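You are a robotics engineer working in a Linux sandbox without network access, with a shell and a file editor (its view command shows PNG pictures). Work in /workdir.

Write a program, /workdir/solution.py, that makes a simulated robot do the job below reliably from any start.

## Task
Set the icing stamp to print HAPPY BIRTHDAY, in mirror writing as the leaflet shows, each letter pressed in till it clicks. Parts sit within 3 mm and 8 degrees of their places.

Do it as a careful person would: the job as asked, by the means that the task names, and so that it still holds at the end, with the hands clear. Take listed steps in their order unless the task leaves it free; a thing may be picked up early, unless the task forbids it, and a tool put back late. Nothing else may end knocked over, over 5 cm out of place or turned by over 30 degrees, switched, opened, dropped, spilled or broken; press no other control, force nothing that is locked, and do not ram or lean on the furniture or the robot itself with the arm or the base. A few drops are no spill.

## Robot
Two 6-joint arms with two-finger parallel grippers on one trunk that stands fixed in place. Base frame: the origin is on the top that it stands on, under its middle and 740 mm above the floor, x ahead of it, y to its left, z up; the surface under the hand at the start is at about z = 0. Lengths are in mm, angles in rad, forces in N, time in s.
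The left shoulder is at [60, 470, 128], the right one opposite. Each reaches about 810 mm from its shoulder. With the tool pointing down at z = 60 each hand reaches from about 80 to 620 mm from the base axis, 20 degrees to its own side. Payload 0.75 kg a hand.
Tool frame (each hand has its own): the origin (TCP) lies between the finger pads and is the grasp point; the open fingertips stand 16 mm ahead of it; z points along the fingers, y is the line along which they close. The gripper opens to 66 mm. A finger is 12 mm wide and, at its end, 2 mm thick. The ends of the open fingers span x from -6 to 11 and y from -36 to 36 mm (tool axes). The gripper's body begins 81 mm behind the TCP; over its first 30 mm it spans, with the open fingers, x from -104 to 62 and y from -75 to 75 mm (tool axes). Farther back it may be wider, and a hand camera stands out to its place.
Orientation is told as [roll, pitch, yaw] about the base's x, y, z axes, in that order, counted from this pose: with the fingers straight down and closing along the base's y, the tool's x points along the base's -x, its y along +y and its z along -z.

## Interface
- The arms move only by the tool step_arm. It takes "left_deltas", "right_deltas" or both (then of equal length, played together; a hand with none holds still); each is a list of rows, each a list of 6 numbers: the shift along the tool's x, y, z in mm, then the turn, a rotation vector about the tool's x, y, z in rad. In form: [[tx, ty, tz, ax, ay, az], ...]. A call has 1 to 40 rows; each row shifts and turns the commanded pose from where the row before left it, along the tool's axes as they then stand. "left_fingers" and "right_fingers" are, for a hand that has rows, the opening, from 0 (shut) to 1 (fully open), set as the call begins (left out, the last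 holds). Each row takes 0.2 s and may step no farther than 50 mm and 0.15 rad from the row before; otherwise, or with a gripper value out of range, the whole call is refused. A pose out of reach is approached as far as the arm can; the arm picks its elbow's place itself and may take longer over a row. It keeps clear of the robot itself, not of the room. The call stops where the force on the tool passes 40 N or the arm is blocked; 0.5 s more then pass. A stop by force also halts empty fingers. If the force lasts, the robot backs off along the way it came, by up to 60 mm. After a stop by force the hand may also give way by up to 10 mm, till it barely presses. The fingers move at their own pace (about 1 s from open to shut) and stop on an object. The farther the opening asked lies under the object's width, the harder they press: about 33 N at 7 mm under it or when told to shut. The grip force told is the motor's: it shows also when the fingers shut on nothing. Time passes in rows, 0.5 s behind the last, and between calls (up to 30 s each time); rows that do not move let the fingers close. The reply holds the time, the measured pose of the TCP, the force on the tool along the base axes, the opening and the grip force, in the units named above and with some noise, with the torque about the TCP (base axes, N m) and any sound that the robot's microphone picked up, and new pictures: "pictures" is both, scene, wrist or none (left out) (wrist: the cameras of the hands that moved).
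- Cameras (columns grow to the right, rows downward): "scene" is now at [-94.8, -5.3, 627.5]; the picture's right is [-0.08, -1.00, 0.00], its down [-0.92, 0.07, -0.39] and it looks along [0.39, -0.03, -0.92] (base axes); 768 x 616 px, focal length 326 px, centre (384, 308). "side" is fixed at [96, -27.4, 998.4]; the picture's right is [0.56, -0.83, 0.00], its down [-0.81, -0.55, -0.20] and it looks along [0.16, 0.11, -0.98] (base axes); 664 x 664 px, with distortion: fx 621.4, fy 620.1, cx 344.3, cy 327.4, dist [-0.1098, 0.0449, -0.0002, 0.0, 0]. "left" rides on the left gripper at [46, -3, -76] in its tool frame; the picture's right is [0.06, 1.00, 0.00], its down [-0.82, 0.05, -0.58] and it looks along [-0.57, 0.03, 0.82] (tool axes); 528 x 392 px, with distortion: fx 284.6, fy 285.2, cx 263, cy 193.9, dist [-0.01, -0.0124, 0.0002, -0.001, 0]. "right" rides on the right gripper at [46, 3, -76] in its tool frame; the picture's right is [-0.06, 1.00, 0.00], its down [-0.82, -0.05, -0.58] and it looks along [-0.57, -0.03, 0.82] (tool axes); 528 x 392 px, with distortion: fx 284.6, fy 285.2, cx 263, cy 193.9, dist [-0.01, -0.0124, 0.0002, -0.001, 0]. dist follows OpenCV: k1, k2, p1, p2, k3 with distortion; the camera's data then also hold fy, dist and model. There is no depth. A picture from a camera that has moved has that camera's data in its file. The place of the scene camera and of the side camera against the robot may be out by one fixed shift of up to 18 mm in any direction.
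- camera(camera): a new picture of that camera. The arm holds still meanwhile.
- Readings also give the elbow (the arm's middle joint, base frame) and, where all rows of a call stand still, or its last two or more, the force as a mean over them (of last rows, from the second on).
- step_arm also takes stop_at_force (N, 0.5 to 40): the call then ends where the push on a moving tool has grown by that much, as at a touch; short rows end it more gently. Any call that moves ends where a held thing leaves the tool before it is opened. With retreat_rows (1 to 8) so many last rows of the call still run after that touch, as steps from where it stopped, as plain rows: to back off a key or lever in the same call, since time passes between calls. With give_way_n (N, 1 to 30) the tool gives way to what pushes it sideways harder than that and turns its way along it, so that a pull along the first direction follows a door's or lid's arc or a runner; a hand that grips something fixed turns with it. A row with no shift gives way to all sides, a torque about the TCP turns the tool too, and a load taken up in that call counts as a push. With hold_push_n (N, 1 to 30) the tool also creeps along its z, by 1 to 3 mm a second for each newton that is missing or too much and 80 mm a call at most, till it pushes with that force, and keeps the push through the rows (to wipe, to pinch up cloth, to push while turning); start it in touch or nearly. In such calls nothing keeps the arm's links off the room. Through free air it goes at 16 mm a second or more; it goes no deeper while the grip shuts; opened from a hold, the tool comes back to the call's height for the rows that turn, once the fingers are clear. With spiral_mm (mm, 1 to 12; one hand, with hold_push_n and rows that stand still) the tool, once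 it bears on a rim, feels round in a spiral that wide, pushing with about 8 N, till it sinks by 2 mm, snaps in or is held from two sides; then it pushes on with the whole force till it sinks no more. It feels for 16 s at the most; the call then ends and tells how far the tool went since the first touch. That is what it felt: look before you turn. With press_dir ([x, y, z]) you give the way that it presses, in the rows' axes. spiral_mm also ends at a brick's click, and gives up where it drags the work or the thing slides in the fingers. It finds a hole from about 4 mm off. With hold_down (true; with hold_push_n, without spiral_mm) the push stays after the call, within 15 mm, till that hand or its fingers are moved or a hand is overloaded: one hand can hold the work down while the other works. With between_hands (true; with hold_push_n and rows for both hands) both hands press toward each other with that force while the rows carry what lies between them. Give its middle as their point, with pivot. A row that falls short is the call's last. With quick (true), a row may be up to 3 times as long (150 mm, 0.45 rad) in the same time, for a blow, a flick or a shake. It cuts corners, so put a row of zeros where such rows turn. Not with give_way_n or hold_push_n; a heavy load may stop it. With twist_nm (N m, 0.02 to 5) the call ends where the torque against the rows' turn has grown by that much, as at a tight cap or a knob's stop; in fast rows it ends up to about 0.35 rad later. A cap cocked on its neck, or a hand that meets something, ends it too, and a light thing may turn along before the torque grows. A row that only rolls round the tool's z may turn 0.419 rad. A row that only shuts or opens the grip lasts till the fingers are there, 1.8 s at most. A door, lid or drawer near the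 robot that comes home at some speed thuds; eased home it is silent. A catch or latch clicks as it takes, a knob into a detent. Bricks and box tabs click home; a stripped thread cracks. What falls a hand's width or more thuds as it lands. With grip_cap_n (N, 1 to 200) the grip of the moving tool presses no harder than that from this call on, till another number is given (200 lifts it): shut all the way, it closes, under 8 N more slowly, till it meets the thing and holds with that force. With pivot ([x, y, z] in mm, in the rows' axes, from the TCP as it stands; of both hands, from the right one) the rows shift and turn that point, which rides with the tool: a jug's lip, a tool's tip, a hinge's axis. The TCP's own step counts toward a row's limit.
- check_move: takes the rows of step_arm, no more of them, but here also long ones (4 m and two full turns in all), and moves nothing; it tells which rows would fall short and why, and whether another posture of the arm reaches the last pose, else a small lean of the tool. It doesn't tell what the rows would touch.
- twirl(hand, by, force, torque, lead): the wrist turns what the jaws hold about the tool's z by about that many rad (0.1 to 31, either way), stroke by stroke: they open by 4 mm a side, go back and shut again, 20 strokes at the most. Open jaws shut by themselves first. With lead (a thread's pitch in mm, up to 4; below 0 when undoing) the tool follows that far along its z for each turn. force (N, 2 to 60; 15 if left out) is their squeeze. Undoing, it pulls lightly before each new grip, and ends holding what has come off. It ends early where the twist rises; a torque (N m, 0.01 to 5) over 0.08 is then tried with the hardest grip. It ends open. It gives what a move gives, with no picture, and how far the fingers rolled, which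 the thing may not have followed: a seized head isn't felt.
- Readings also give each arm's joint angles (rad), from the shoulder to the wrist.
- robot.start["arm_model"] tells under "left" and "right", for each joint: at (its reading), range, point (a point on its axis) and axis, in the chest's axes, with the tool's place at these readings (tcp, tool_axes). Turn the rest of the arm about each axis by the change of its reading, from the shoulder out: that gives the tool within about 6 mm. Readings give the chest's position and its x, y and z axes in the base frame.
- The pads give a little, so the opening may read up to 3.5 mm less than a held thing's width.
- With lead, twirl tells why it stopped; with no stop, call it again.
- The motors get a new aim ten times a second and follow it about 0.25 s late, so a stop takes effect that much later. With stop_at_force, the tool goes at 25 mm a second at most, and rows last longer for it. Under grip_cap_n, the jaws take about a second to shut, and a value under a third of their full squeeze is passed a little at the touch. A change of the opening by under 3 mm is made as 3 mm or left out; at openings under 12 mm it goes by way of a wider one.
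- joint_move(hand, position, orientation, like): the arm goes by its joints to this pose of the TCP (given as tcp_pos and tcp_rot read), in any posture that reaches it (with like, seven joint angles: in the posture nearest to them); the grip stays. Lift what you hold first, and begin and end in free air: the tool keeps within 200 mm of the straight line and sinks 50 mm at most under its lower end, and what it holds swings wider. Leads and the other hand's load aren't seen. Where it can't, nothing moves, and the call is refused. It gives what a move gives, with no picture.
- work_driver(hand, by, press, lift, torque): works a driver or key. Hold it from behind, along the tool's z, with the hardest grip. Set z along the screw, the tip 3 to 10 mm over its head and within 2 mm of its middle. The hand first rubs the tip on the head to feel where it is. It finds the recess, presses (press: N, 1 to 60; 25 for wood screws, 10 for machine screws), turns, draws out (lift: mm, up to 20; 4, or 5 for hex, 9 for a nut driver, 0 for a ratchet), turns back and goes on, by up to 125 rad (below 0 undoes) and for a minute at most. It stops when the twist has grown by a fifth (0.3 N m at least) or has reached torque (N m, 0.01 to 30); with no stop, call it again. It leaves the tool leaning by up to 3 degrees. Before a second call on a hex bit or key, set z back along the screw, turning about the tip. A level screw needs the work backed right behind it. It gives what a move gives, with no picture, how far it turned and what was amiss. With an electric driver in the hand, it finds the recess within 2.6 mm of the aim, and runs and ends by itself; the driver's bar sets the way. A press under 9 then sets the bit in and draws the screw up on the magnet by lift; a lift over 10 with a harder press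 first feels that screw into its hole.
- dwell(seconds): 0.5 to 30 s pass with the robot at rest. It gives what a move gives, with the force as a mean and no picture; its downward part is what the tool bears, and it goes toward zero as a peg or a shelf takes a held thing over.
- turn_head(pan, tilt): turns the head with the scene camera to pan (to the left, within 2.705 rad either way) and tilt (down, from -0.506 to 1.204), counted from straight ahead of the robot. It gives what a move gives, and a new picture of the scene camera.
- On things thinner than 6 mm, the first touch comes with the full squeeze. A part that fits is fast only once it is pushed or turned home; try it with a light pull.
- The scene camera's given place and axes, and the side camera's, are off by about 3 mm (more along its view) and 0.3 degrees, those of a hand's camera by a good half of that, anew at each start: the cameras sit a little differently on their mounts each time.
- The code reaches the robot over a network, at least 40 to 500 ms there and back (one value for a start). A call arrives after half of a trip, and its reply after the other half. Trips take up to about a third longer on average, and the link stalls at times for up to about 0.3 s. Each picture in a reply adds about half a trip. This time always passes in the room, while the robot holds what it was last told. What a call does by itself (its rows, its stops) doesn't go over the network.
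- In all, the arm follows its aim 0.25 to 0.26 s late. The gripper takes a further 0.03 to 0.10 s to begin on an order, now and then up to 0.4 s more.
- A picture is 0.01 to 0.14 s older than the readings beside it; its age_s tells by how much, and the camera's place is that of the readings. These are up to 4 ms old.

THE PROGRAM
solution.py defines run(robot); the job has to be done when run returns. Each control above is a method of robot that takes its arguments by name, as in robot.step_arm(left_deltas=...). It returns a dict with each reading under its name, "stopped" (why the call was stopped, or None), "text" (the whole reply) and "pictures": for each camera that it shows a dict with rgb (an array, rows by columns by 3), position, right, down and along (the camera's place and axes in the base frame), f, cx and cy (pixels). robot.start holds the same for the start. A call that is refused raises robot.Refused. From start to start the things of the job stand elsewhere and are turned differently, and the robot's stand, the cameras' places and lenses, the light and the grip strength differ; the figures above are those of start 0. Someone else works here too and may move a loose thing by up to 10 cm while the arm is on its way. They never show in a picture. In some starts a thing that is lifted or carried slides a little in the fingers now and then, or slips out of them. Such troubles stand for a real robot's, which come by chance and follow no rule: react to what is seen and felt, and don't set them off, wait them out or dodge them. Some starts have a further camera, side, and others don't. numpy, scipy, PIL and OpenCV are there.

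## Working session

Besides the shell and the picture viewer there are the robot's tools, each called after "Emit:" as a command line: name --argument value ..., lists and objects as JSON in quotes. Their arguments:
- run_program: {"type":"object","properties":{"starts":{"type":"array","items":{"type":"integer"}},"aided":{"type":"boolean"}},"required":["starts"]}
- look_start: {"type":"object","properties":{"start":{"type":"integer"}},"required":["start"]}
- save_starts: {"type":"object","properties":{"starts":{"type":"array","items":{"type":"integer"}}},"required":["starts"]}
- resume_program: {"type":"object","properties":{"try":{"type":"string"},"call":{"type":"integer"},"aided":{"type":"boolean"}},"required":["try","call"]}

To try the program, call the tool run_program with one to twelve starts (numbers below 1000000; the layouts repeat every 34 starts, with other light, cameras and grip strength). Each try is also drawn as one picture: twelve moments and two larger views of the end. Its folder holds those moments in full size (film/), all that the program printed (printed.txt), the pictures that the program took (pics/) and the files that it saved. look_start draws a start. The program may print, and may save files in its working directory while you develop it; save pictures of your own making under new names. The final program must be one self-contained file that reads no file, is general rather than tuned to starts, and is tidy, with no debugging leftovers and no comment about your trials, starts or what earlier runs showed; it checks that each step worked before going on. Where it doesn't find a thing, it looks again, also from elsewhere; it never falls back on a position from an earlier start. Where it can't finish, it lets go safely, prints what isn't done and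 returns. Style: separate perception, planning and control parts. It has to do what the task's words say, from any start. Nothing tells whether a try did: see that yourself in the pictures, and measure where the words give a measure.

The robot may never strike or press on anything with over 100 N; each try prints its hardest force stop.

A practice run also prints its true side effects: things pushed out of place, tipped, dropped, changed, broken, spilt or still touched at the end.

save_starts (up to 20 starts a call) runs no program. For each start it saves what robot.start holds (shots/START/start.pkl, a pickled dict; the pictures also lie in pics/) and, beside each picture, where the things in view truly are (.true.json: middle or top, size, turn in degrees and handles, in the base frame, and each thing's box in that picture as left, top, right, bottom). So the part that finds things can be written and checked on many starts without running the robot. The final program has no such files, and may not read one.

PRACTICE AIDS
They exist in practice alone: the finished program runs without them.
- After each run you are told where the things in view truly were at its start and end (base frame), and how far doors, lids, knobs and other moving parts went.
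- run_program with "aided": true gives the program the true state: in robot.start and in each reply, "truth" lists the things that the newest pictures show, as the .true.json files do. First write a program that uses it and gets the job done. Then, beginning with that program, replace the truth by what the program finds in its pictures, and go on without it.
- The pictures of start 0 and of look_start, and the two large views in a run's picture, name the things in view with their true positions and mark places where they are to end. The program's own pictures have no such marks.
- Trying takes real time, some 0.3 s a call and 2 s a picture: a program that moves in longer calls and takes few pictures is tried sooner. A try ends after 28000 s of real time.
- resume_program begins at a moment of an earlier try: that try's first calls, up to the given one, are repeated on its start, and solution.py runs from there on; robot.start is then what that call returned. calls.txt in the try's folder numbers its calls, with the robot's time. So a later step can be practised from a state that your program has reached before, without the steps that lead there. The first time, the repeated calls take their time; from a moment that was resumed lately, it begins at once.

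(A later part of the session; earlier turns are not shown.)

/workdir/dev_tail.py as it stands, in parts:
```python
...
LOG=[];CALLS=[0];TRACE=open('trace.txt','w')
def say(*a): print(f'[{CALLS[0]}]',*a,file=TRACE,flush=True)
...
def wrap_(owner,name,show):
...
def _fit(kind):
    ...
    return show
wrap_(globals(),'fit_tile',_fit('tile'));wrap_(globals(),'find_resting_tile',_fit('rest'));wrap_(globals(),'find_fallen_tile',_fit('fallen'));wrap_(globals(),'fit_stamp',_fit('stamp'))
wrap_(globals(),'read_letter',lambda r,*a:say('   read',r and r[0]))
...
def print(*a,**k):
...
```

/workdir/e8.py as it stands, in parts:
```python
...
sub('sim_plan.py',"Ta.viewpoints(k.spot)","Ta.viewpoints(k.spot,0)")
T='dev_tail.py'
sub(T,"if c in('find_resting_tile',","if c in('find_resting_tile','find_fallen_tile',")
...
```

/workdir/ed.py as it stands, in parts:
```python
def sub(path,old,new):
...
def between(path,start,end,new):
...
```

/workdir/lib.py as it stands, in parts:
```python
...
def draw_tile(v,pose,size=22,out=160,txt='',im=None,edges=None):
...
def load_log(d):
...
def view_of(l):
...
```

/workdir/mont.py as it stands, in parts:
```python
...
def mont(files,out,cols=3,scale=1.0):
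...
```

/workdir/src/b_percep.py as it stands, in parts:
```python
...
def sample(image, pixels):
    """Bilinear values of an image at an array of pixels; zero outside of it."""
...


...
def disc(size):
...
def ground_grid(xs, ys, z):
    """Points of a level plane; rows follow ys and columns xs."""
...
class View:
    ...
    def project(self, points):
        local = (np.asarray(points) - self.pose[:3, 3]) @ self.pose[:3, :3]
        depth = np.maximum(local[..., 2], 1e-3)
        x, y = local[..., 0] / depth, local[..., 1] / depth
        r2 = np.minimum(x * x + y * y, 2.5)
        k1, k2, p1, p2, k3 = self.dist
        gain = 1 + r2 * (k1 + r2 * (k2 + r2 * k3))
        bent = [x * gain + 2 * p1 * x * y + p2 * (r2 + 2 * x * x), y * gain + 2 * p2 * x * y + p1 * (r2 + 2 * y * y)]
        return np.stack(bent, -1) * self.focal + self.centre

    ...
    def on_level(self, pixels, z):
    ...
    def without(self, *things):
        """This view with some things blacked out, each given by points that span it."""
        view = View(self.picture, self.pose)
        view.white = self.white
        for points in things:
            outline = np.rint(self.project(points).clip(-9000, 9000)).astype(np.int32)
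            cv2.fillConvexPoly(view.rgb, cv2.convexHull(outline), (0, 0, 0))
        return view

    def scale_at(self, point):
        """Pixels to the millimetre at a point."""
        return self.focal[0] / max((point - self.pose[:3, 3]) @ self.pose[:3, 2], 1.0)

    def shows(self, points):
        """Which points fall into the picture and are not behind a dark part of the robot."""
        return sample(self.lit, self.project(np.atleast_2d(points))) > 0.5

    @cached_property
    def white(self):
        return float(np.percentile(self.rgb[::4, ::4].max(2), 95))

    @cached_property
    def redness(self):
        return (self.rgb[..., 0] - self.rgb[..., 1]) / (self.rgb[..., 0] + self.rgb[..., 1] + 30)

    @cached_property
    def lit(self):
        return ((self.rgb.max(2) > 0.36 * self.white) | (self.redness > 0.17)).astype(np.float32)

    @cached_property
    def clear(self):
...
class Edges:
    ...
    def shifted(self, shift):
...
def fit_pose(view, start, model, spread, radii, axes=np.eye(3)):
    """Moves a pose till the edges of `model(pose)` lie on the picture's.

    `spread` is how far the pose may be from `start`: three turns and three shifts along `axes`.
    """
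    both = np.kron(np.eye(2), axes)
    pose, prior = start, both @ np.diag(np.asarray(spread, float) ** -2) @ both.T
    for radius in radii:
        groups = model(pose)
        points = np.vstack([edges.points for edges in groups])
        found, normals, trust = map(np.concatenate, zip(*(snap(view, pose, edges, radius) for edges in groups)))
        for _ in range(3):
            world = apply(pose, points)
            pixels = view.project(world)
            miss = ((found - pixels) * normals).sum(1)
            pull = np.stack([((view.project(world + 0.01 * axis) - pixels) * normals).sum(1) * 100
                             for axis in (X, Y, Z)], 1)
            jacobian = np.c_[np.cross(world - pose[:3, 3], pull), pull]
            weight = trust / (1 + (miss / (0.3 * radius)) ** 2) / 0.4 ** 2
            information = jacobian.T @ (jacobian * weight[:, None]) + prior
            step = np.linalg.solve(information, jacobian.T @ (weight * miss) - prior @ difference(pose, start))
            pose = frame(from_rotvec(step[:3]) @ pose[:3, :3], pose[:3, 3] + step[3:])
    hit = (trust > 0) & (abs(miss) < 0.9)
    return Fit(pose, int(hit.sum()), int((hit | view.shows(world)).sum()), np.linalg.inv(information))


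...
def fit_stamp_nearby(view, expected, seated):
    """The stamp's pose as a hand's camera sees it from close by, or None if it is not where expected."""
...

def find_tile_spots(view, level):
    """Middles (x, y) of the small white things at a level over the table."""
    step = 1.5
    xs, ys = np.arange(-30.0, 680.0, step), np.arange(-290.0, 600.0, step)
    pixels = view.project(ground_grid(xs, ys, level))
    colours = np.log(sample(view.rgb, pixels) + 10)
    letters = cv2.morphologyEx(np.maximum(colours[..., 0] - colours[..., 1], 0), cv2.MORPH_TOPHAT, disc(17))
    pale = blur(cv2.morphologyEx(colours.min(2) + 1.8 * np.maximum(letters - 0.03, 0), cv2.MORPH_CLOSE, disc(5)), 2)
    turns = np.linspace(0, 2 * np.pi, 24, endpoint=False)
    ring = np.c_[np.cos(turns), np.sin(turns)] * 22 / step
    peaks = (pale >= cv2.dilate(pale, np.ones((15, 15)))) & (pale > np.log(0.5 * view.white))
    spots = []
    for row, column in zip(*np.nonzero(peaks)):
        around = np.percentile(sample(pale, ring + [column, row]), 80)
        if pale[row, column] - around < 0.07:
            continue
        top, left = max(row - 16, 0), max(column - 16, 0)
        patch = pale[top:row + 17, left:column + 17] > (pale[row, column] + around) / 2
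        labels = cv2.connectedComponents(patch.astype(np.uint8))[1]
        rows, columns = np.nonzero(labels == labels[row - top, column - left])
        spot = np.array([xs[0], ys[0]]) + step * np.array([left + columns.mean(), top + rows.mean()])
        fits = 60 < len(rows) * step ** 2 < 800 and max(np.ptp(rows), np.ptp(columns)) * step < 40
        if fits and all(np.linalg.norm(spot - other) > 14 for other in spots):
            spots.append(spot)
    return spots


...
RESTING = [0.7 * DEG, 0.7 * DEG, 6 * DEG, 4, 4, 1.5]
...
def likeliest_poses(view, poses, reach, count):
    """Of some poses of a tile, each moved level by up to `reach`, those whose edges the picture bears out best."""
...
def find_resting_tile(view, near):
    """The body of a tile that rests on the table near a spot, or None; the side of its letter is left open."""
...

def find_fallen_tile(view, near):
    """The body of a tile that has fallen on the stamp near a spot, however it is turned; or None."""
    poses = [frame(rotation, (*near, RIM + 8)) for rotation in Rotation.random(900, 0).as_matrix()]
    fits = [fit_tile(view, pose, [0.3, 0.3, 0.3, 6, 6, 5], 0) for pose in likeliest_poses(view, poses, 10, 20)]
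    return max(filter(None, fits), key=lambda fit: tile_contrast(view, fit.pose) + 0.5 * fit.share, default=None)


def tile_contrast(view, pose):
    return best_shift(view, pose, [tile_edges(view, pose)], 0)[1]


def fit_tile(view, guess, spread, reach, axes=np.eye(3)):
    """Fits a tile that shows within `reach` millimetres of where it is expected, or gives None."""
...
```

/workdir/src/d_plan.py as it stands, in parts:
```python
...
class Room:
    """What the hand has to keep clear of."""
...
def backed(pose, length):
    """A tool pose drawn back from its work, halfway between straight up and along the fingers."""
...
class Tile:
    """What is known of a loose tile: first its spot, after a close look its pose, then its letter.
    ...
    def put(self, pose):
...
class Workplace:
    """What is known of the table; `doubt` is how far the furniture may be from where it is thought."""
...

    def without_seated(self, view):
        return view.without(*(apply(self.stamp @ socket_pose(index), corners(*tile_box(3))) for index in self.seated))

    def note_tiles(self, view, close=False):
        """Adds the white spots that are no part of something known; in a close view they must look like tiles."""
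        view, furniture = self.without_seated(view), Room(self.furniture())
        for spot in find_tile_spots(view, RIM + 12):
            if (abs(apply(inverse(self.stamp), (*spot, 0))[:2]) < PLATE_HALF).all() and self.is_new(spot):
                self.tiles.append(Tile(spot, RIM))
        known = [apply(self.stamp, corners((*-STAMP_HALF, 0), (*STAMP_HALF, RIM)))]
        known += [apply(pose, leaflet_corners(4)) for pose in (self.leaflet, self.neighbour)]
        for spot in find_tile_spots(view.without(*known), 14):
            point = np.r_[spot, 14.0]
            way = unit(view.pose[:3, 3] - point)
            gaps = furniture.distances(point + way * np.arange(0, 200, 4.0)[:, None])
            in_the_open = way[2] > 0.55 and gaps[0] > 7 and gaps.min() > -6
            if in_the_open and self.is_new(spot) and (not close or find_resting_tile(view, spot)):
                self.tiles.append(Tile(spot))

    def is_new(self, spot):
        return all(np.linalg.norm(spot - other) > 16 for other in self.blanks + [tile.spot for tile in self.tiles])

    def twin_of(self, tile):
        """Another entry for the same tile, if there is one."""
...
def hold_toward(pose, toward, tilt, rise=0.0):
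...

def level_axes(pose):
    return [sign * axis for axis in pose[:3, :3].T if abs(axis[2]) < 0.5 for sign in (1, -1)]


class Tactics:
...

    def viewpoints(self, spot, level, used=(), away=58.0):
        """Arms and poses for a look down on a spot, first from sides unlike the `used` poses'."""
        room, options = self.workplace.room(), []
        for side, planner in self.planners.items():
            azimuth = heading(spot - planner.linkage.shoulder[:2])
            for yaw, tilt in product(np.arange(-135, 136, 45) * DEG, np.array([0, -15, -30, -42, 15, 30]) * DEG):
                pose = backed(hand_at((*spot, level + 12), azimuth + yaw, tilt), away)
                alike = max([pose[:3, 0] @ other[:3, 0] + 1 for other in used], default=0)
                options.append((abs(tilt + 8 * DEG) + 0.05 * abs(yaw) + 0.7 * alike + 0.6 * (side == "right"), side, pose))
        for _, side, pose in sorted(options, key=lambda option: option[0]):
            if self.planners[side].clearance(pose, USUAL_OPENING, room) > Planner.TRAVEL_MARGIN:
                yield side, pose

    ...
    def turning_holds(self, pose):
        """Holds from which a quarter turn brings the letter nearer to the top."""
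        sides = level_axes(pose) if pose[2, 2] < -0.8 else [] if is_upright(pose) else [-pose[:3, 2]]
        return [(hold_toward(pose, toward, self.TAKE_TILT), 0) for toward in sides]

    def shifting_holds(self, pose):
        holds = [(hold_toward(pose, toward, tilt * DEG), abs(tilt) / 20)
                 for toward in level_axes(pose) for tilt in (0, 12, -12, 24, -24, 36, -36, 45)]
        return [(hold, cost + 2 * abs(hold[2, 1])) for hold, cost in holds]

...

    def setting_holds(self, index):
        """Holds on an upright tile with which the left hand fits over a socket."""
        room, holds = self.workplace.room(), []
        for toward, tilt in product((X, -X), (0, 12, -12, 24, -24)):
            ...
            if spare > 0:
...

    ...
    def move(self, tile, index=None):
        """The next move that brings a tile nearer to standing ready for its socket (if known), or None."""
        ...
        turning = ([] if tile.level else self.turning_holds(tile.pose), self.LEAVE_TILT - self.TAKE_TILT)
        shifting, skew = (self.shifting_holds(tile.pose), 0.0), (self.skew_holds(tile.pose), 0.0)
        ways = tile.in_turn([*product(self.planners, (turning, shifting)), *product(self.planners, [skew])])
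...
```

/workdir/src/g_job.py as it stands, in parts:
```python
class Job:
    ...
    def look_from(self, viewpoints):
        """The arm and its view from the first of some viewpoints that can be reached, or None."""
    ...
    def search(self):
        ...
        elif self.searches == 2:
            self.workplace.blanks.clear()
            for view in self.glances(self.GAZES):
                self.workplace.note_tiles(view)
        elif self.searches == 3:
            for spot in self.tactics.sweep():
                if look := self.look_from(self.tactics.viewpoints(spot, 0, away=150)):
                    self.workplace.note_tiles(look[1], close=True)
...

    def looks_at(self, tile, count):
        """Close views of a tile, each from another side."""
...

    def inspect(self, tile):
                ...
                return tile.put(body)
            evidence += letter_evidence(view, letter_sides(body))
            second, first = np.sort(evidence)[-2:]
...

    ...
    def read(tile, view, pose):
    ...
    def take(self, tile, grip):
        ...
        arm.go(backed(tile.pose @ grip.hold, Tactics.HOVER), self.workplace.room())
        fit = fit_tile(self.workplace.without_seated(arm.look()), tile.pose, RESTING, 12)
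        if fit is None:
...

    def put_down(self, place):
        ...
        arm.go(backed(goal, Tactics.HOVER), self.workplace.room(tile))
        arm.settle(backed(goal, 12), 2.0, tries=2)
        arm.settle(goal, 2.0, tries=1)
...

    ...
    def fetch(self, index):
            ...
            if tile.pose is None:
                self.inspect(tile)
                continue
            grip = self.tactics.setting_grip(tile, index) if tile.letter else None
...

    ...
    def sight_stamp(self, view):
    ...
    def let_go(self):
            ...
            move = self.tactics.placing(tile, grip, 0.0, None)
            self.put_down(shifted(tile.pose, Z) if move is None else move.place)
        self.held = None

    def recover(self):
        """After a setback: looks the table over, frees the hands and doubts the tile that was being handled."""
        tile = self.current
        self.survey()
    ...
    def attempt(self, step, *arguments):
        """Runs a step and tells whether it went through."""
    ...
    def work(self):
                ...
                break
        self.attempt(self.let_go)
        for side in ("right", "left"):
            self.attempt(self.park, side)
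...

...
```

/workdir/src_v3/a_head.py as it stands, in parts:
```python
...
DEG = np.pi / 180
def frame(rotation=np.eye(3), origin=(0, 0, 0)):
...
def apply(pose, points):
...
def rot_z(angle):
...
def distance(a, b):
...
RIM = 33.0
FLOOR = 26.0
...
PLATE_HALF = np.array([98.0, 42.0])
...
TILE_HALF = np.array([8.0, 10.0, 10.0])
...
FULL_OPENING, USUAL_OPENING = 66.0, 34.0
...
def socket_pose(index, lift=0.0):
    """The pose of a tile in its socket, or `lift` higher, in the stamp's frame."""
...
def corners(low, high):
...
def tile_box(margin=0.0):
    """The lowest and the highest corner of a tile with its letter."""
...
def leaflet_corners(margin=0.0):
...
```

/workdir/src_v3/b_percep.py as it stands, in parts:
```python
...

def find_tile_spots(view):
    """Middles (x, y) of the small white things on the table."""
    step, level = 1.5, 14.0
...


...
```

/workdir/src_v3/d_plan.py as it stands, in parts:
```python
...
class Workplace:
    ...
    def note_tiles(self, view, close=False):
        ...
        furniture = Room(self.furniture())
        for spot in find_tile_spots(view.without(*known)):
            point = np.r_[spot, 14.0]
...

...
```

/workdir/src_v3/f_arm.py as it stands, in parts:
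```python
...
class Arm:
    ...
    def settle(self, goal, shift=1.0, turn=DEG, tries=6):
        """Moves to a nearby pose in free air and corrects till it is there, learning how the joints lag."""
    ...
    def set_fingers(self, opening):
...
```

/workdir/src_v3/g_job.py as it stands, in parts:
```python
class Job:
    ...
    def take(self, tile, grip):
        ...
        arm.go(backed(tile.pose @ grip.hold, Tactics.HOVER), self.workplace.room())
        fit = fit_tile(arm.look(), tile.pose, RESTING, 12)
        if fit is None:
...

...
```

View /workdir/v/a.png

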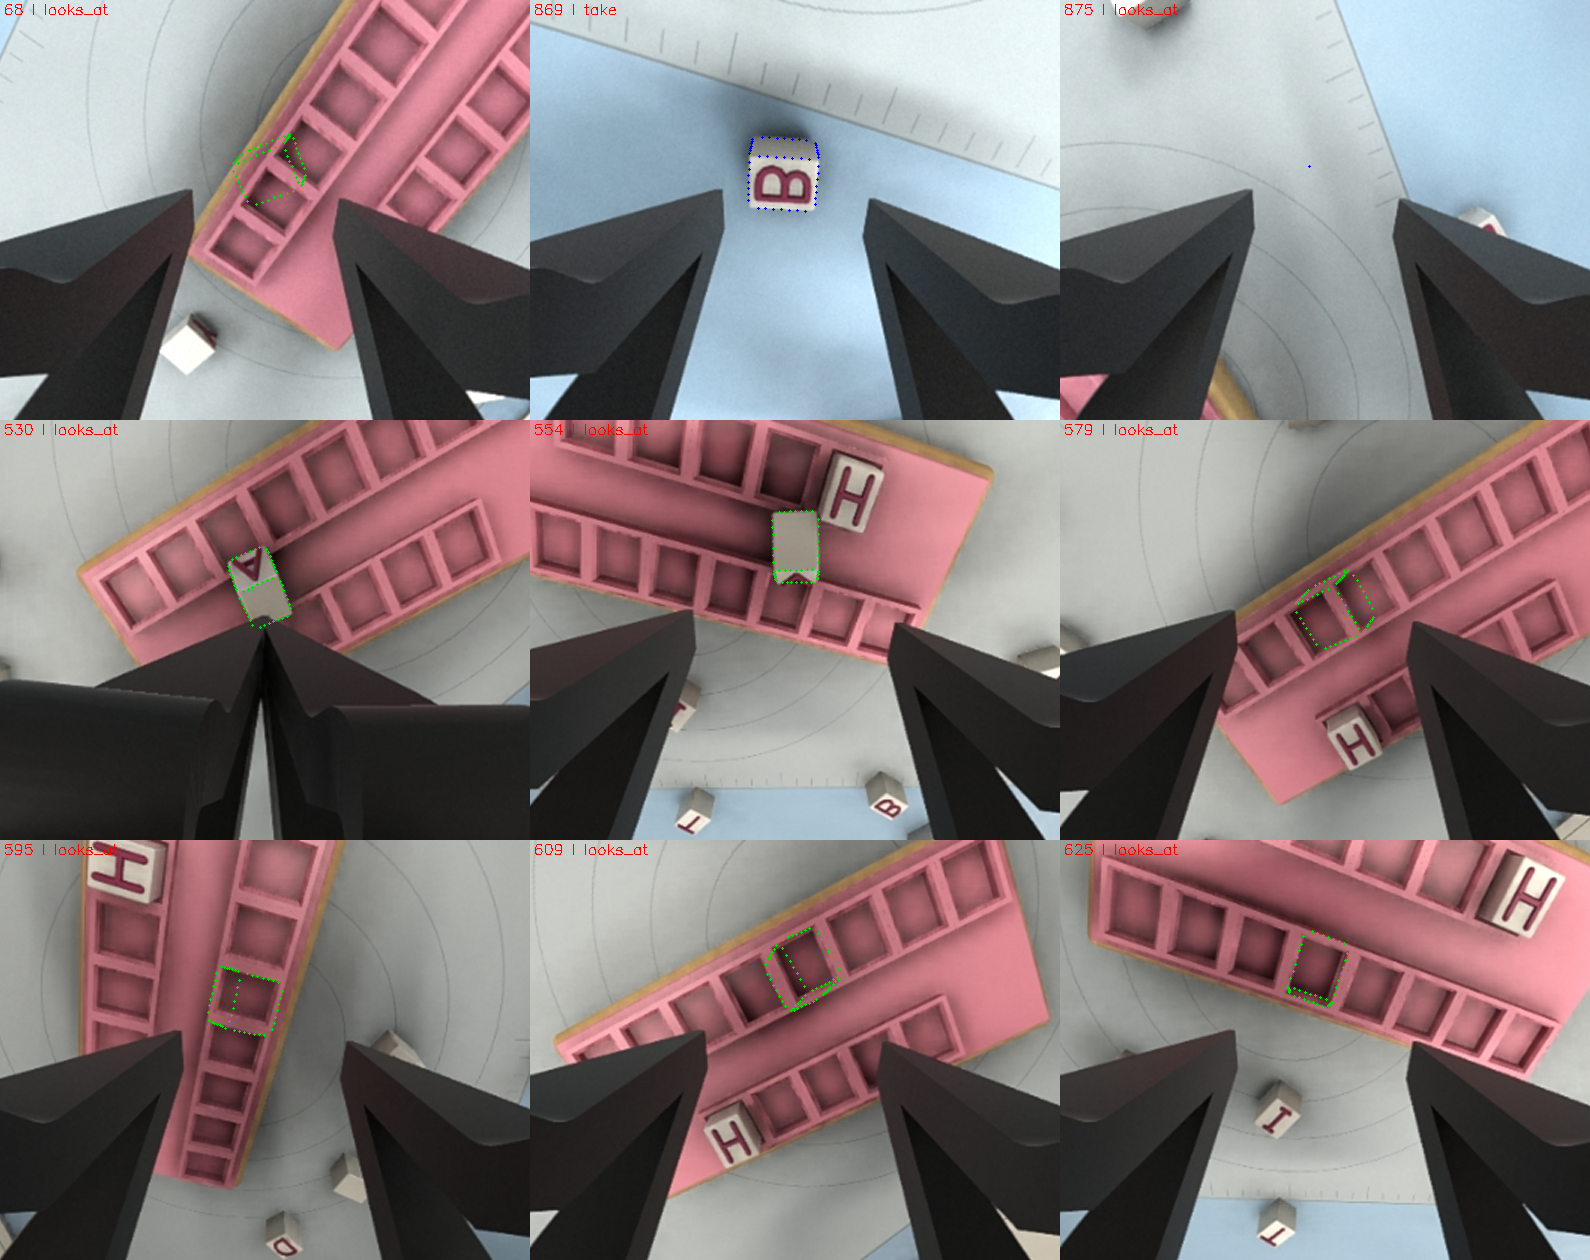

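```bash
cd /workdir && cat ed.py && cat > y1.py <<'E'
exec(open('lib.py').read())
L=load_log('019_start59');l=L[869];v=view_of(l)
w=Workplace(stamp=l['stamp'],seated=l['seated']);m=w.without_seated(v)
print('blacked share',(m.rgb.max(2)==0).mean(), 'fit without mask',fit_tile(v,l['fits'][0][1],RESTING,12) is not None)
E
python y1.py; sed -n 130,146p runs/019_start60/trace.txt | cut -c1-170; grep -n -B7 "has not arrived" runs/019_start60/trace.txt | tail -26 | cut -c1-170; grep -n "reply.*force" runs/019_start60/trace.txt | cut -c1-200
```

```text
def sub(path,old,new):
    s=open(path).read(); assert s.count(old)==1,(path,old,s.count(old)); open(path,'w').write(s.replace(old,new))
def between(path,start,end,new):
    s=open(path).read(); a=s.index(start); b=s.index(end,a) if end else len(s); open(path,'w').write(s[:a]+new+s[b:])
A,B,C,D,F,G=['/workdir/src/'+n for n in('a_head.py','b_percep.py','c_calib.py','d_plan.py','f_arm.py','g_job.py')]
blacked share 1.0 fit without mask True
[366]    read Y
[369]    evidence [-52.3]
[369]    evidence [-53.7]
[369]    inspect rest (41, 49) [-1.7  1.4  9.8]
[369]    evidence [-12.1  -6.2  -8.1  40.3]
[372] move [216.  -21.4] None ('left', 12.4, 's', array([190., -18.]))
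[375]    take tile (41, 49) [ 0.3  0.3  1.   0.3 -1.8 -1. ]
[379]      settle (1.5,) 4 [ 0.3  0.1 -0.1 -0.8  0.6 -0.5]
[381]      settle (1.5,) 2 [ 0.6  0.4  0.2 -0.8  1.8 -2.7]
[387]      settle (2.0,) 2 [-0.4 -0.   0.3  2.2  0.6 -1.7]
[388]      settle (2.0,) 1 [-0.3 -0.  -0.1 -0.8  1.3 -0.1]
[395] move [190. -18.] None ('left', 17.6, 'U', array([190., -18.]))
[399]    take tile (43, 44) [-1.3 -1.7 -1.6  1.   1.7 -1.6]
[401]      settle (1.5,) 2 [ 0.1 -0.2  0.3 -0.6  0.7 -1.7]
[402]      settle (1.5,) 1 [ 0.1  0.1  0.2  0.1  1.1 -0.7]
[409] PRINT Setback: the left arm has not arrived.
[412] spots 16 [[442, -99], [109, 320], [344, 360], [486, 391], [270, 437], [495, 468]] [546.9 156.3] [ 549.4 -456.1] stamp [391.2 125.8]
784-[1751]      settle (1.5,) 6 [ 0.3  0.  -0.1 -0.3  2.1 -1. ]
785-[1752]      settle (1.5,) 1 [-0.  -0.2 -0.1 -0.1  1.3 -0. ]
786-[1757]    sight_socket tile (44, 49) [ 1.   0.1  0.  -0.8 -1.4 -0.4]
787-[1757]    read Y
788-[1757]    fit_stamp_nearby stamp (115, 139) [ 0.  -0.2 -0.   0.  -0.  -1. ]
789-[1757]      stamp at [386.7 126.9  -1. ] -123.5
790-[1757]      hold [ 0.6 -0.8 -0.  -1.9 -0.3  0.4]
791:[1763] PRINT Setback: the left arm has not arrived.
--
841-[1889]      settle (1.5,) 6 [-0.1 -0.3  0.  -0.8 -0.8 -0.2]
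842-[1890]      settle (1.5,) 1 [ 0.1 -0.3 -0.2  0.7  0.9  1.1]
843-[1895]    sight_socket tile (47, 48) [-2.1  0.7  0.2 -0.3 -0.3 -0.9]
844-[1895]    read Y
845-[1895]    fit_stamp_nearby stamp (118, 124) [-0.2  0.2  0.2 -0.   0.3 -0.3]
846-[1895]      stamp at [379.  129.5  -0.3] -123.1
847-[1895]      hold [-0.6  2.1 -0.2  0.3  0.3  1. ]
848:[1901] PRINT Setback: the left arm has not arrived.
--
912-[2027] PRINT Setback: the tile is not to be seen in the fingers.
913-[2028]    reply step_arm None ['stops so far: 1, the hardest at 40 N']
914-[2032]    reply step_arm None ['stops so far: 1, the hardest at 40 N']
915-[2033]    reply step_arm None ['stops so far: 1, the hardest at 40 N']
916-[2034]    reply step_arm None ['stops so far: 1, the hardest at 40 N']
917-[2034]      settle (2.0,) 2 [ 1.  -0.1  0.1 -0.5  2.7 -6. ]
918-[2035]    reply step_arm None ['stops so far: 1, the hardest at 40 N']
919:[2035] PRINT Setback: the left arm has not arrived.
908:[2025]    reply step_arm stopped in row 2 (left hand): the force on the tool passed its limit at 40 N (the readings are from after the stop); the commanded pose is now the measured one ['stops so 
```

```bash
cd /workdir && grep -E "^ *(40[2-9]|41[0-6])[ :.]" runs/019_start60/calls.txt | cut -c1-330; sed -n 146,152p runs/019_start60/trace.txt | cut -c1-150; ls runs/019_start60 | head -20
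```

```text
402 663.0 s step_arm
403 664.9 s step_arm
404 666.1 s step_arm
405 666.3 s check_move
406 675.0 s step_arm
407 679.5 s step_arm
408 681.1 s step_arm
409 682.2 s step_arm
410 682.4 s check_move
411 689.2 s step_arm
412 690.4 s turn_head
413 692.6 s step_arm
414 692.8 s check_move
415 693.0 s check_move
416 693.2 s check_move
[412] spots 16 [[442, -99], [109, 320], [344, 360], [486, 391], [270, 437], [495, 468]] [546.9 156.3] [ 549.4 -456.1] stamp [391.2 125.8]
[419]      settle (2.0,) 2 [ 0.2  0.1 -0.2 -1.3  0.8 -1.4]
[420]      settle (2.0,) 1 [ 0.2  0.1 -0.2  1.   1.  -0.3]
[425]    evidence [-46.7]
[425]    evidence [-45.6]
[425]    inspect rest (49, 49) [-2.2  1.   8.2]
[425]    evidence [-11.2  -2.2 -10.8 -41.3]
calls.txt
film
film.png
log.pkl
pics
printed.txt
solution.py
trace.txt
```

```bash
cd /workdir && cat > solution.py <<'E'
def run(robot):
    print('\n'.join(l for l in robot.start['text'].split('\n') if not l.startswith(('right','truth','chest','head')))[:900])
E
```

```text
(no output)
```

Emit:
resume_program --try "019_start60" --call 409 --aided true

```text
start 60: the program ran to its end; ended at 682 s after 0 calls; force stops 0; side effects: stamp tile5 is still touched; picture: runs/020_start60/film.png
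truly, at the start (base frame, mm): icing stamp middle [391.0, 120.0, 17.0], turned -107.0 degrees; h-letter tile middle [106.0, 314.0, 8.0], turned 5.0 degrees; a-letter tile middle [268.0, 430.0, 8.0], turned -10.0 degrees; p-letter tile middle [496.0, 250.0, 8.0], turned -161.0 degrees; p-letter tile middle [483.0, 385.0, 8.0], turned 114.0 degrees; y-letter tile middle [215.0, -27.0, 8.0], turned -19.0 degrees; b-letter tile middle [459.0, -41.0, 8.0], turned -157.0 degrees; i-letter tile middle [271.0, 155.0, 8.0], turned 170.0 degrees; r-letter tile middle [492.0, 461.0, 8.0], turned -137.0 degrees; t-letter tile middle [213.0, 163.0, 8.0], turned 9.0 degrees; h-letter tile middle [441.0, -104.0, 8.0], turned 127.0 degrees; d-letter tile middle [345.0, 299.0, 8.0], turned 93.0 degrees; a-letter tile middle [249.0, 91.0, 8.0], turned 13.0 degrees; y-letter tile middle [310.0, -72.0, 8.0], turned 134.0 degrees; v-letter tile middle [277.0, 0.0, 11.0], turned 93.0 degrees; l-letter tile middle [404.0, -54.0, 11.0], turned -97.0 degrees
truly, at the end (base frame, mm): icing stamp middle [391.0, 120.0, 17.0], turned -107.0 degrees; a-letter tile middle [268.0, 430.0, 8.0], turned -10.0 degrees; p-letter tile middle [476.0, 267.0, 11.0], turned 119.0 degrees; p-letter tile middle [483.0, 385.0, 8.0], turned 114.0 degrees; y-letter tile middle [186.0, -25.0, 12.0], turned -135.0 degrees; b-letter tile middle [223.0, 32.0, 11.0], turned 143.0 degrees; i-letter tile middle [296.0, 155.0, 11.0], turned -130.0 degrees; r-letter tile middle [492.0, 461.0, 8.0], turned -137.0 degrees; t-letter tile middle [211.0, 158.0, 11.0], turned 49.0 degrees; h-letter tile middle [441.0, -104.0, 8.0], turned 127.0 degrees; d-letter tile middle [352.0, 281.0, 11.0], turned -144.0 degrees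; a-letter tile middle [245.0, 92.0, 11.0], turned 72.0 degrees; y-letter tile middle [314.0, -42.0, 11.0], turned -162.0 degrees; v-letter tile middle [277.0, 0.0, 11.0], turned 93.0 degrees; l-letter tile middle [404.0, -54.0, 11.0], turned -97.0 degrees; zigzag ring middle [272.0, -252.0, 5.0], turned 26.0 degrees
time: 682.2
left_tcp_pos: [175.3, -24.5, 13.0]
left_tcp_rot: [-0.098, 0.567, -2.351]
left_contact_force: [1.9, -24.2, -3.0]
left_wrist_torque: [0.11, 0.15, -0.04]
left_width: 18.7
left_grasp_force: 32.8
left_joint angles: [1.478, 1.052, 0.0, 0.668, -0.372, 1.866, -0.873]
left_elbow: [87.2, 181.1, 224.9]
left joints allow a turn about the tool's z of: [2.094, -3.84]
```

Emit:
resume_program --try "019_start60" --call 407 --aided true

```text
start 60: the program ran to its end; ended at 680 s after 0 calls; force stops 0; side effects: stamp tile5 is still touched; picture: runs/021_start60/film.png
truly, at the start (base frame, mm): icing stamp middle [391.0, 120.0, 17.0], turned -107.0 degrees; h-letter tile middle [106.0, 314.0, 8.0], turned 5.0 degrees; a-letter tile middle [268.0, 430.0, 8.0], turned -10.0 degrees; p-letter tile middle [496.0, 250.0, 8.0], turned -161.0 degrees; p-letter tile middle [483.0, 385.0, 8.0], turned 114.0 degrees; y-letter tile middle [215.0, -27.0, 8.0], turned -19.0 degrees; b-letter tile middle [459.0, -41.0, 8.0], turned -157.0 degrees; i-letter tile middle [271.0, 155.0, 8.0], turned 170.0 degrees; r-letter tile middle [492.0, 461.0, 8.0], turned -137.0 degrees; t-letter tile middle [213.0, 163.0, 8.0], turned 9.0 degrees; h-letter tile middle [441.0, -104.0, 8.0], turned 127.0 degrees; d-letter tile middle [345.0, 299.0, 8.0], turned 93.0 degrees; a-letter tile middle [249.0, 91.0, 8.0], turned 13.0 degrees; y-letter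 tile middle [310.0, -72.0, 8.0], turned 134.0 degrees; v-letter tile middle [277.0, 0.0, 11.0], turned 93.0 degrees; l-letter tile middle [404.0, -54.0, 11.0], turned -97.0 degrees
truly, at the end (base frame, mm): icing stamp middle [391.0, 120.0, 17.0], turned -107.0 degrees; a-letter tile middle [268.0, 430.0, 8.0], turned -10.0 degrees; p-letter tile middle [476.0, 267.0, 11.0], turned 119.0 degrees; p-letter tile middle [483.0, 385.0, 8.0], turned 114.0 degrees; y-letter tile middle [179.0, -32.0, 45.0], turned -136.0 degrees; b-letter tile middle [223.0, 32.0, 11.0], turned 143.0 degrees; i-letter tile middle [296.0, 155.0, 11.0], turned -130.0 degrees; r-letter tile middle [492.0, 461.0, 8.0], turned -137.0 degrees; t-letter tile middle [211.0, 158.0, 11.0], turned 49.0 degrees; h-letter tile middle [441.0, -104.0, 8.0], turned 127.0 degrees; d-letter tile middle [352.0, 281.0, 11.0], turned -144.0 degrees; a-letter tile middle [245.0, 92.0, 11.0], turned 72.0 degrees; y-letter tile middle [314.0, -42.0, 11.0], turned -162.0 degrees; v-letter tile middle [277.0, 0.0, 11.0], turned 93.0 degrees; l-letter tile middle [404.0, -54.0, 11.0], turned -97.0 degrees; zigzag ring middle [272.0, -252.0, 5.0], turned 26.0 degrees
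time: 679.5
left_tcp_pos: [169.7, -32.5, 46.6]
left_tcp_rot: [-0.094, 0.524, -2.381]
left_contact_force: [-0.1, 7.3, 1.0]
left_wrist_torque: [-0.12, -0.03, -0.15]
left_width: 18.7
left_grasp_force: 32.8
left_joint angles: [1.485, 1.025, 0.0, 0.593, -0.36, 1.923, -0.927]
left_elbow: [85.2, 184.1, 232.9]
left joints allow a turn about the tool's z of: [2.094, -3.84]
```

```bash
cd /workdir && cat > e9.py <<'E'
from ed import *
sub(B,"depth = np.maximum(local[..., 2], 1e-3)","depth = np.maximum(local[..., 2], 0.05 * np.hypot(local[..., 0], local[..., 1]) + 1e-3)")
sub(B,"outline = np.rint(self.project(points).clip(-9000, 9000)).astype(np.int32)","outline = np.rint(self.project(points)).astype(np.int32)")
sub(B,'''    @cached_property
    def tones(self):''','''    @cached_property
    def pale(self):
        return self.lit * (self.redness < 0.1)

    @cached_property
    def tones(self):''')
sub(B,'''def find_tile_spots(view, level):
    """Middles (x, y) of the small white things at a level over the table."""''','''def find_tile_spots(view):
    """Middles (x, y) of the small white things on the table."""''')
sub(B,"pixels = view.project(ground_grid(xs, ys, level))\n    colours","pixels = view.project(ground_grid(xs, ys, 14))\n    colours")
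between(B,"def find_fallen_tile(view, near):","def tile_contrast(",'''def find_fallen_tile(view, stamp, seated):
    """The pose of a loose tile's body that hides some of the stamp's pink, however it is turned; or None."""
    seats = [stamp @ socket_pose(index) for index in seated]
    bare = view.without(*(apply(seat, corners(*tile_box(1.5))) for seat in seats))
    plate = view.project(apply(stamp, ground_grid(*(np.arange(3 - half, half - 2) for half in PLATE_HALF), FLOOR)))
    hidden = cv2.morphologyEx(sample(bare.pale, plate), cv2.MORPH_CLOSE, disc(5))
    hidden = cv2.morphologyEx(hidden, cv2.MORPH_OPEN, disc(7)) > 0.5
    if hidden.sum() < 70:
        return None
    middle, rotations = np.median(plate[hidden], 0), Rotation.random(700, 0).as_matrix()
    fits = []
    for height in (RIM + 6, RIM + 24):
        poses = [frame(rotation, view.on_level(middle, height)[0]) for rotation in rotations]
        fits += [fit_tile(view, pose, [0.3, 0.3, 0.3, 6, 6, 7], 0) for pose in likeliest_poses(view, poses, 10, 14)]
    fits = [fit for fit in fits if fit and all(distance(fit.pose, seat) > 15 for seat in seats) and paleness(view, fit.pose) > 0.6]
    return max(fits, key=lambda fit: tile_contrast(view, fit.pose) + 0.5 * fit.share).pose if fits else None


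def paleness(view, pose):
    """The share of a tile's body that shows pale."""
    inside = np.array(list(product(np.linspace(-0.8, 0.8, 5), repeat=3))) * TILE_HALF
    return float(sample(view.pale, view.project(apply(pose, inside))).mean())


''')
between(D,"    def without_seated(self, view):","        known = [apply(self.stamp",'''    def note_tiles(self, view, close=False):
        """Adds the white spots that are no part of something known; in a close view they must look like tiles."""
        furniture = Room(self.furniture())
''')
sub(D,'''        known += [apply(pose, leaflet_corners(4))''','''        known += [apply(self.stamp @ socket_pose(index), corners(*tile_box(3))) for index in self.seated]
        known += [apply(pose, leaflet_corners(4))''')
sub(D,"find_tile_spots(view.without(*known), 14)","find_tile_spots(view.without(*known))")
sub(D,'''    def is_new(self, spot):''','''    def suspect_stamp(self):
        """Notes that a tile may lie on the stamp."""
        if not any(tile.level for tile in self.tiles):
            self.tiles.append(Tile(self.stamp[:2, 3], RIM))

    def is_new(self, spot):''')
sub(D,'''def level_axes(pose):
    return [sign * axis for axis in pose[:3, :3].T if abs(axis[2]) < 0.5 for sign in (1, -1)]''','''def facings(pose):
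    """The ways in which a hand can face for its fingers to close along a level axis of a tile."""
    return [sign * np.cross(axis, Z) for axis in pose[:3, :3].T if abs(axis[2]) < 0.6 for sign in (1, -1)]''')
sub(D,"sides = level_axes(pose) if","sides = facings(pose) if")
between(D,"    def shifting_holds(self, pose):","    def setting_holds(",'''    def shifting_holds(self, tile):
        """Holds by which a tile is moved as it lies; one that has sunk between the stamp's rims is held high."""
        pose, rise = tile.pose, max(tile.level + 5 - tile.pose[2, 3], 0)
        holds = [(hold_toward(pose, toward, tilt * DEG, rise), abs(tilt) / 20)
                 for toward in facings(pose) for tilt in (0, 12, -12, 24, -24, 36, -36, 45)]
        return [(hold, cost + 2 * abs(hold[2, 1]) + 60 * (1 - abs(hold[:3, 1]).max())) for hold, cost in holds]

    def skew_holds(self, pose):
        """Holds across a tile's corners, good only for getting it out of a tight place."""
        options = product(facings(pose), (15, -15, 30, -30, 45), (0, 15, -15, 30, -30, 45, -45))
        return [(hold_toward(pose, rot_z(skew * DEG) @ toward, tilt * DEG), abs(tilt) / 20 + abs(skew) / 8)
                for toward, skew, tilt in options]

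''')
sub(D,"(self.shifting_holds(tile.pose), 0.0)","(self.shifting_holds(tile), 0.0)")
between(G,"    def looks_at(self, tile, count):","            evidence += letter_evidence",'''    def looks_at(self, tile, count, away):
        """Close views of a tile, each from another side."""
        for _ in range(count):
            look = self.look_from(self.tactics.viewpoints(tile.spot, tile.level, away, tile.viewpoints[-3:]))
            if look is None:
                return
            tile.viewpoints.append(look[0].pose)
            yield look[1]

    def inspect_stamp(self, tile):
        """Finds the pose of a tile that may have fallen on the stamp; strikes it off if there is none."""
        for view in self.looks_at(tile, 4, 85):
            pose = find_fallen_tile(view, self.sight_stamp(view), self.workplace.seated)
            if pose is not None:
                return tile.put(pose)
        return self.workplace.tiles.remove(tile)

    def inspect(self, tile):
        """Finds a tile's pose and the side of its letter; reads the letter if it is on top."""
        body, evidence = None, np.zeros(4)
        for count, view in enumerate(self.looks_at(tile, 4, 58), 1):
            fit = find_resting_tile(view, tile.spot) if body is None else fit_tile(view, body, RESTING, 8)
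            if fit is None and body is None and count == 2:
                break
            if fit is None:
                continue
            body, tile.spot = fit.pose, fit.pose[:2, 3]
            if self.workplace.twin_of(tile):
                return self.workplace.tiles.remove(tile)
''')
sub(D,"def viewpoints(self, spot, level, used=(), away=58.0):","def viewpoints(self, spot, level, away, used=()):")
sub(G,"self.tactics.viewpoints(spot, 0, away=150)","self.tactics.viewpoints(spot, 0, 150)")
sub(G,"fit_tile(self.workplace.without_seated(arm.look()), tile.pose","fit_tile(arm.look(), tile.pose")
sub(G,'''                self.inspect(tile)
''','''                (self.inspect_stamp if tile.level else self.inspect)(tile)
''')
sub(G,'''            self.workplace.blanks.clear()
''','''            self.workplace.blanks.clear()
            self.workplace.suspect_stamp()
''')
sub(G,'''            self.put_down(shifted(tile.pose, Z) if move is None else move.place)
        self.held = None
''','''            self.put_down(shifted(tile.pose, Z) if move is None else move.place)
        else:
            arm.set_fingers(USUAL_OPENING)
            self.workplace.suspect_stamp()
        self.held = None
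''')
sub(G,"arm.settle(backed(goal, 12), 2.0, tries=2)","arm.settle(backed(goal, 18), 2.0, tries=3)")
sub(G,'''        self.attempt(self.let_go)
''','''        for _ in range(3):
            self.attempt(self.let_go)
''')
sub('dev_tail.py',"wrap_(globals(),'find_fallen_tile',_fit('fallen'))","wrap_(globals(),'find_fallen_tile',lambda r,*a:(LOG[-1]['fits'].append(('fallen',np.zeros(2),r)),say('   fallen',r is not None and (r[:3,3],r[2,:3]))))")
E
python e9.py && cat > y2.py <<'E'
exec(open('lib.py').read())
ims=[];n=fp=0
for d in sys.argv[1:]:
    L=load_log(d)
    for c,l in L.items():
        if l['stamp'] is None or not l['fits'] or l['where'] not in('looks_at',) : continue
        if l['fits'][0][0]!='fallen': continue
        v=view_of(l);st=fit_stamp_nearby(v,l['stamp'],l['seated'])
        true=[t for t in l['truth'] or [] if 'tile' in t['name'] and t['centre'][2]>20 and (t['centre'][2]!=37 or t['tilt'])]
        if st is None: print(d,c,'no stamp');continue
        t0=time.time();p=find_fallen_tile(v,st,l['seated']);n+=1
        if p is not None or true: print(d[-2:],c,p is not None and (p[:3,3].round(),round(paleness(v,p),2),abs(p[2,:3]).round(1)),[(t['centre'],t['tilt']) for t in true],round(time.time()-t0,1))
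        if p is not None: ims.append(draw_tile(v,p,30,200,f'{d[-2:]} {c}'))
print(n);mont(ims[:32],'v/a.png',8,1)
E
rm -f v/a.png; python y2.py 019_start59 019_start60 019_start61 2>&1 | cut -c1-150 | awk 'NR<=45 || /^[0-9]+$/'
```

```text
59 382 (array([348., 166.,  38.]), 1.0, array([0. , 0.3, 1. ])) [([348.0, 165.0, 39.0], 165)] 2.6
019_start59 515 no stamp
59 534 (array([347., 168.,  40.]), 1.0, array([0. , 1. , 0.2])) [([342.0, 167.0, 40.0], 57)] 2.6
59 917 (array([297.,  92.,  31.]), 0.88, array([0.9, 0. , 0.4])) [([297.0, 93.0, 39.0], 52)] 2.6
59 1315 False [([296.0, 116.0, 42.0], 47)] 2.5
59 1337 (array([295., 116.,  39.]), 0.84, array([0.5, 0.5, 0.7])) [([296.0, 116.0, 42.0], 47)] 2.7
59 1356 (array([291., 129.,  53.]), 1.0, array([0.4, 0.9, 0.2])) [([294.0, 129.0, 41.0], 90)] 2.7
59 1359 False [([294.0, 129.0, 41.0], 90)] 0.0
59 1362 (array([295., 128.,  47.]), 0.93, array([1. , 0. , 0.3])) [([294.0, 129.0, 41.0], 90)] 2.4
59 1365 (array([294., 130.,  42.]), 1.0, array([0.5, 0.9, 0.1])) [([294.0, 129.0, 41.0], 90)] 2.5
59 1371 False [([294.0, 129.0, 41.0], 90)] 0.0
59 1387 (array([294., 130.,  39.]), 0.96, array([0.1, 1. , 0. ])) [([294.0, 129.0, 41.0], 90)] 2.7
60 530 (array([380.,  95.,  41.]), 0.89, array([0. , 0.6, 0.8])) [([379.0, 89.0, 40.0], 56)] 2.4
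60 554 (array([385.,  95.,  41.]), 0.98, array([0. , 0.5, 0.9])) [([383.0, 89.0, 40.0], 60)] 2.5
60 1779 False [([436.0, 146.0, 43.0], 17)] 0.0
60 1801 False [([436.0, 146.0, 43.0], 17)] 0.0
60 1813 False [([436.0, 146.0, 43.0], 17)] 2.4
60 1831 False [([425.0, 149.0, 40.0], 26)] 0.0
60 1844 False [([425.0, 149.0, 40.0], 26)] 2.6
60 1917 False [([421.0, 152.0, 40.0], 48)] 2.7
60 1920 (array([422., 158.,  39.]), 0.79, array([0. , 0.8, 0.6])) [([421.0, 152.0, 40.0], 48)] 2.8
60 1939 False [([421.0, 152.0, 40.0], 48)] 0.0
60 1942 False [([421.0, 152.0, 40.0], 48)] 2.6
60 1958 False [([421.0, 152.0, 40.0], 48)] 0.0
60 1961 (array([421., 159.,  40.]), 0.81, array([0. , 0.7, 0.7])) [([421.0, 152.0, 40.0], 48)] 2.9
60 1973 False [([421.0, 152.0, 40.0], 48)] 0.0
60 1976 (array([422., 158.,  40.]), 0.85, array([0. , 0.8, 0.6])) [([421.0, 152.0, 40.0], 48)] 2.6
60 1989 False [([421.0, 152.0, 40.0], 48)] 0.0
61 1107 False [([324.0, 202.0, 60.0], 0)] 0.0
61 1110 False [([324.0, 202.0, 60.0], 0)] 0.0
61 1189 False [([324.0, 202.0, 60.0], 0)] 0.0
61 1208 False [([314.0, 218.0, 60.0], 13)] 0.0
61 1228 False [([314.0, 218.0, 60.0], 13)] 0.0
61 1244 False [([314.0, 218.0, 60.0], 13)] 0.0
61 1247 False [([314.0, 218.0, 60.0], 13)] 0.0
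61 1259 False [([314.0, 218.0, 60.0], 13)] 0.0
61 1262 False [([314.0, 218.0, 60.0], 13)] 0.0
61 1265 False [([314.0, 218.0, 60.0], 13)] 0.0
61 1279 False [([314.0, 218.0, 60.0], 13)] 0.0
61 1282 False [([314.0, 218.0, 60.0], 13)] 0.0
61 1285 False [([314.0, 218.0, 60.0], 13)] 0.0
61 1291 False [([314.0, 218.0, 60.0], 13)] 0.0
61 1294 False [([314.0, 218.0, 60.0], 13)] 0.0
61 1297 False [([314.0, 218.0, 60.0], 13)] 0.0
61 1314 False [([314.0, 218.0, 60.0], 13)] 0.0
196
```

View /workdir/v/a.png

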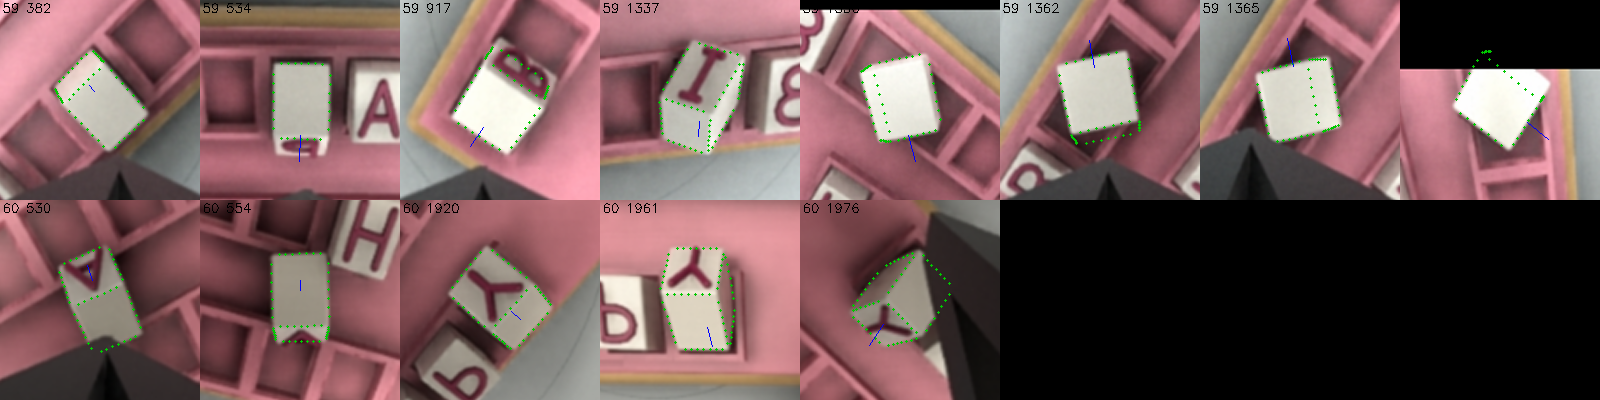

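```bash
cd /workdir && cp v/a.png v/b.png && cat > y3.py <<'E'
exec(open('lib.py').read())
ims=[]
for a in sys.argv[1:]:
    d,cs=a.split(':');L=load_log(d)
    for c in cs.split(','):
        l=L[int(c)];v=view_of(l);st=fit_stamp_nearby(v,l['stamp'],l['seated']);st=l['stamp'] if st is None else st
        bare=v.without(*(apply(st@socket_pose(i),corners(*tile_box(1.5))) for i in l['seated']))
        im=cv2.imread(l['file']);im[bare.pale<.5]//=2
        im=im[:300,80:450].copy();cv2.putText(im,c,(3,14),0,.5,(0,0,255));ims.append(im)
mont(ims,'v/c.png',4,1)
E
python y3.py 019_start59:515,1315,1359 019_start60:1813,1917,1939 019_start61:1107,1208
```

```text
(no output)
```

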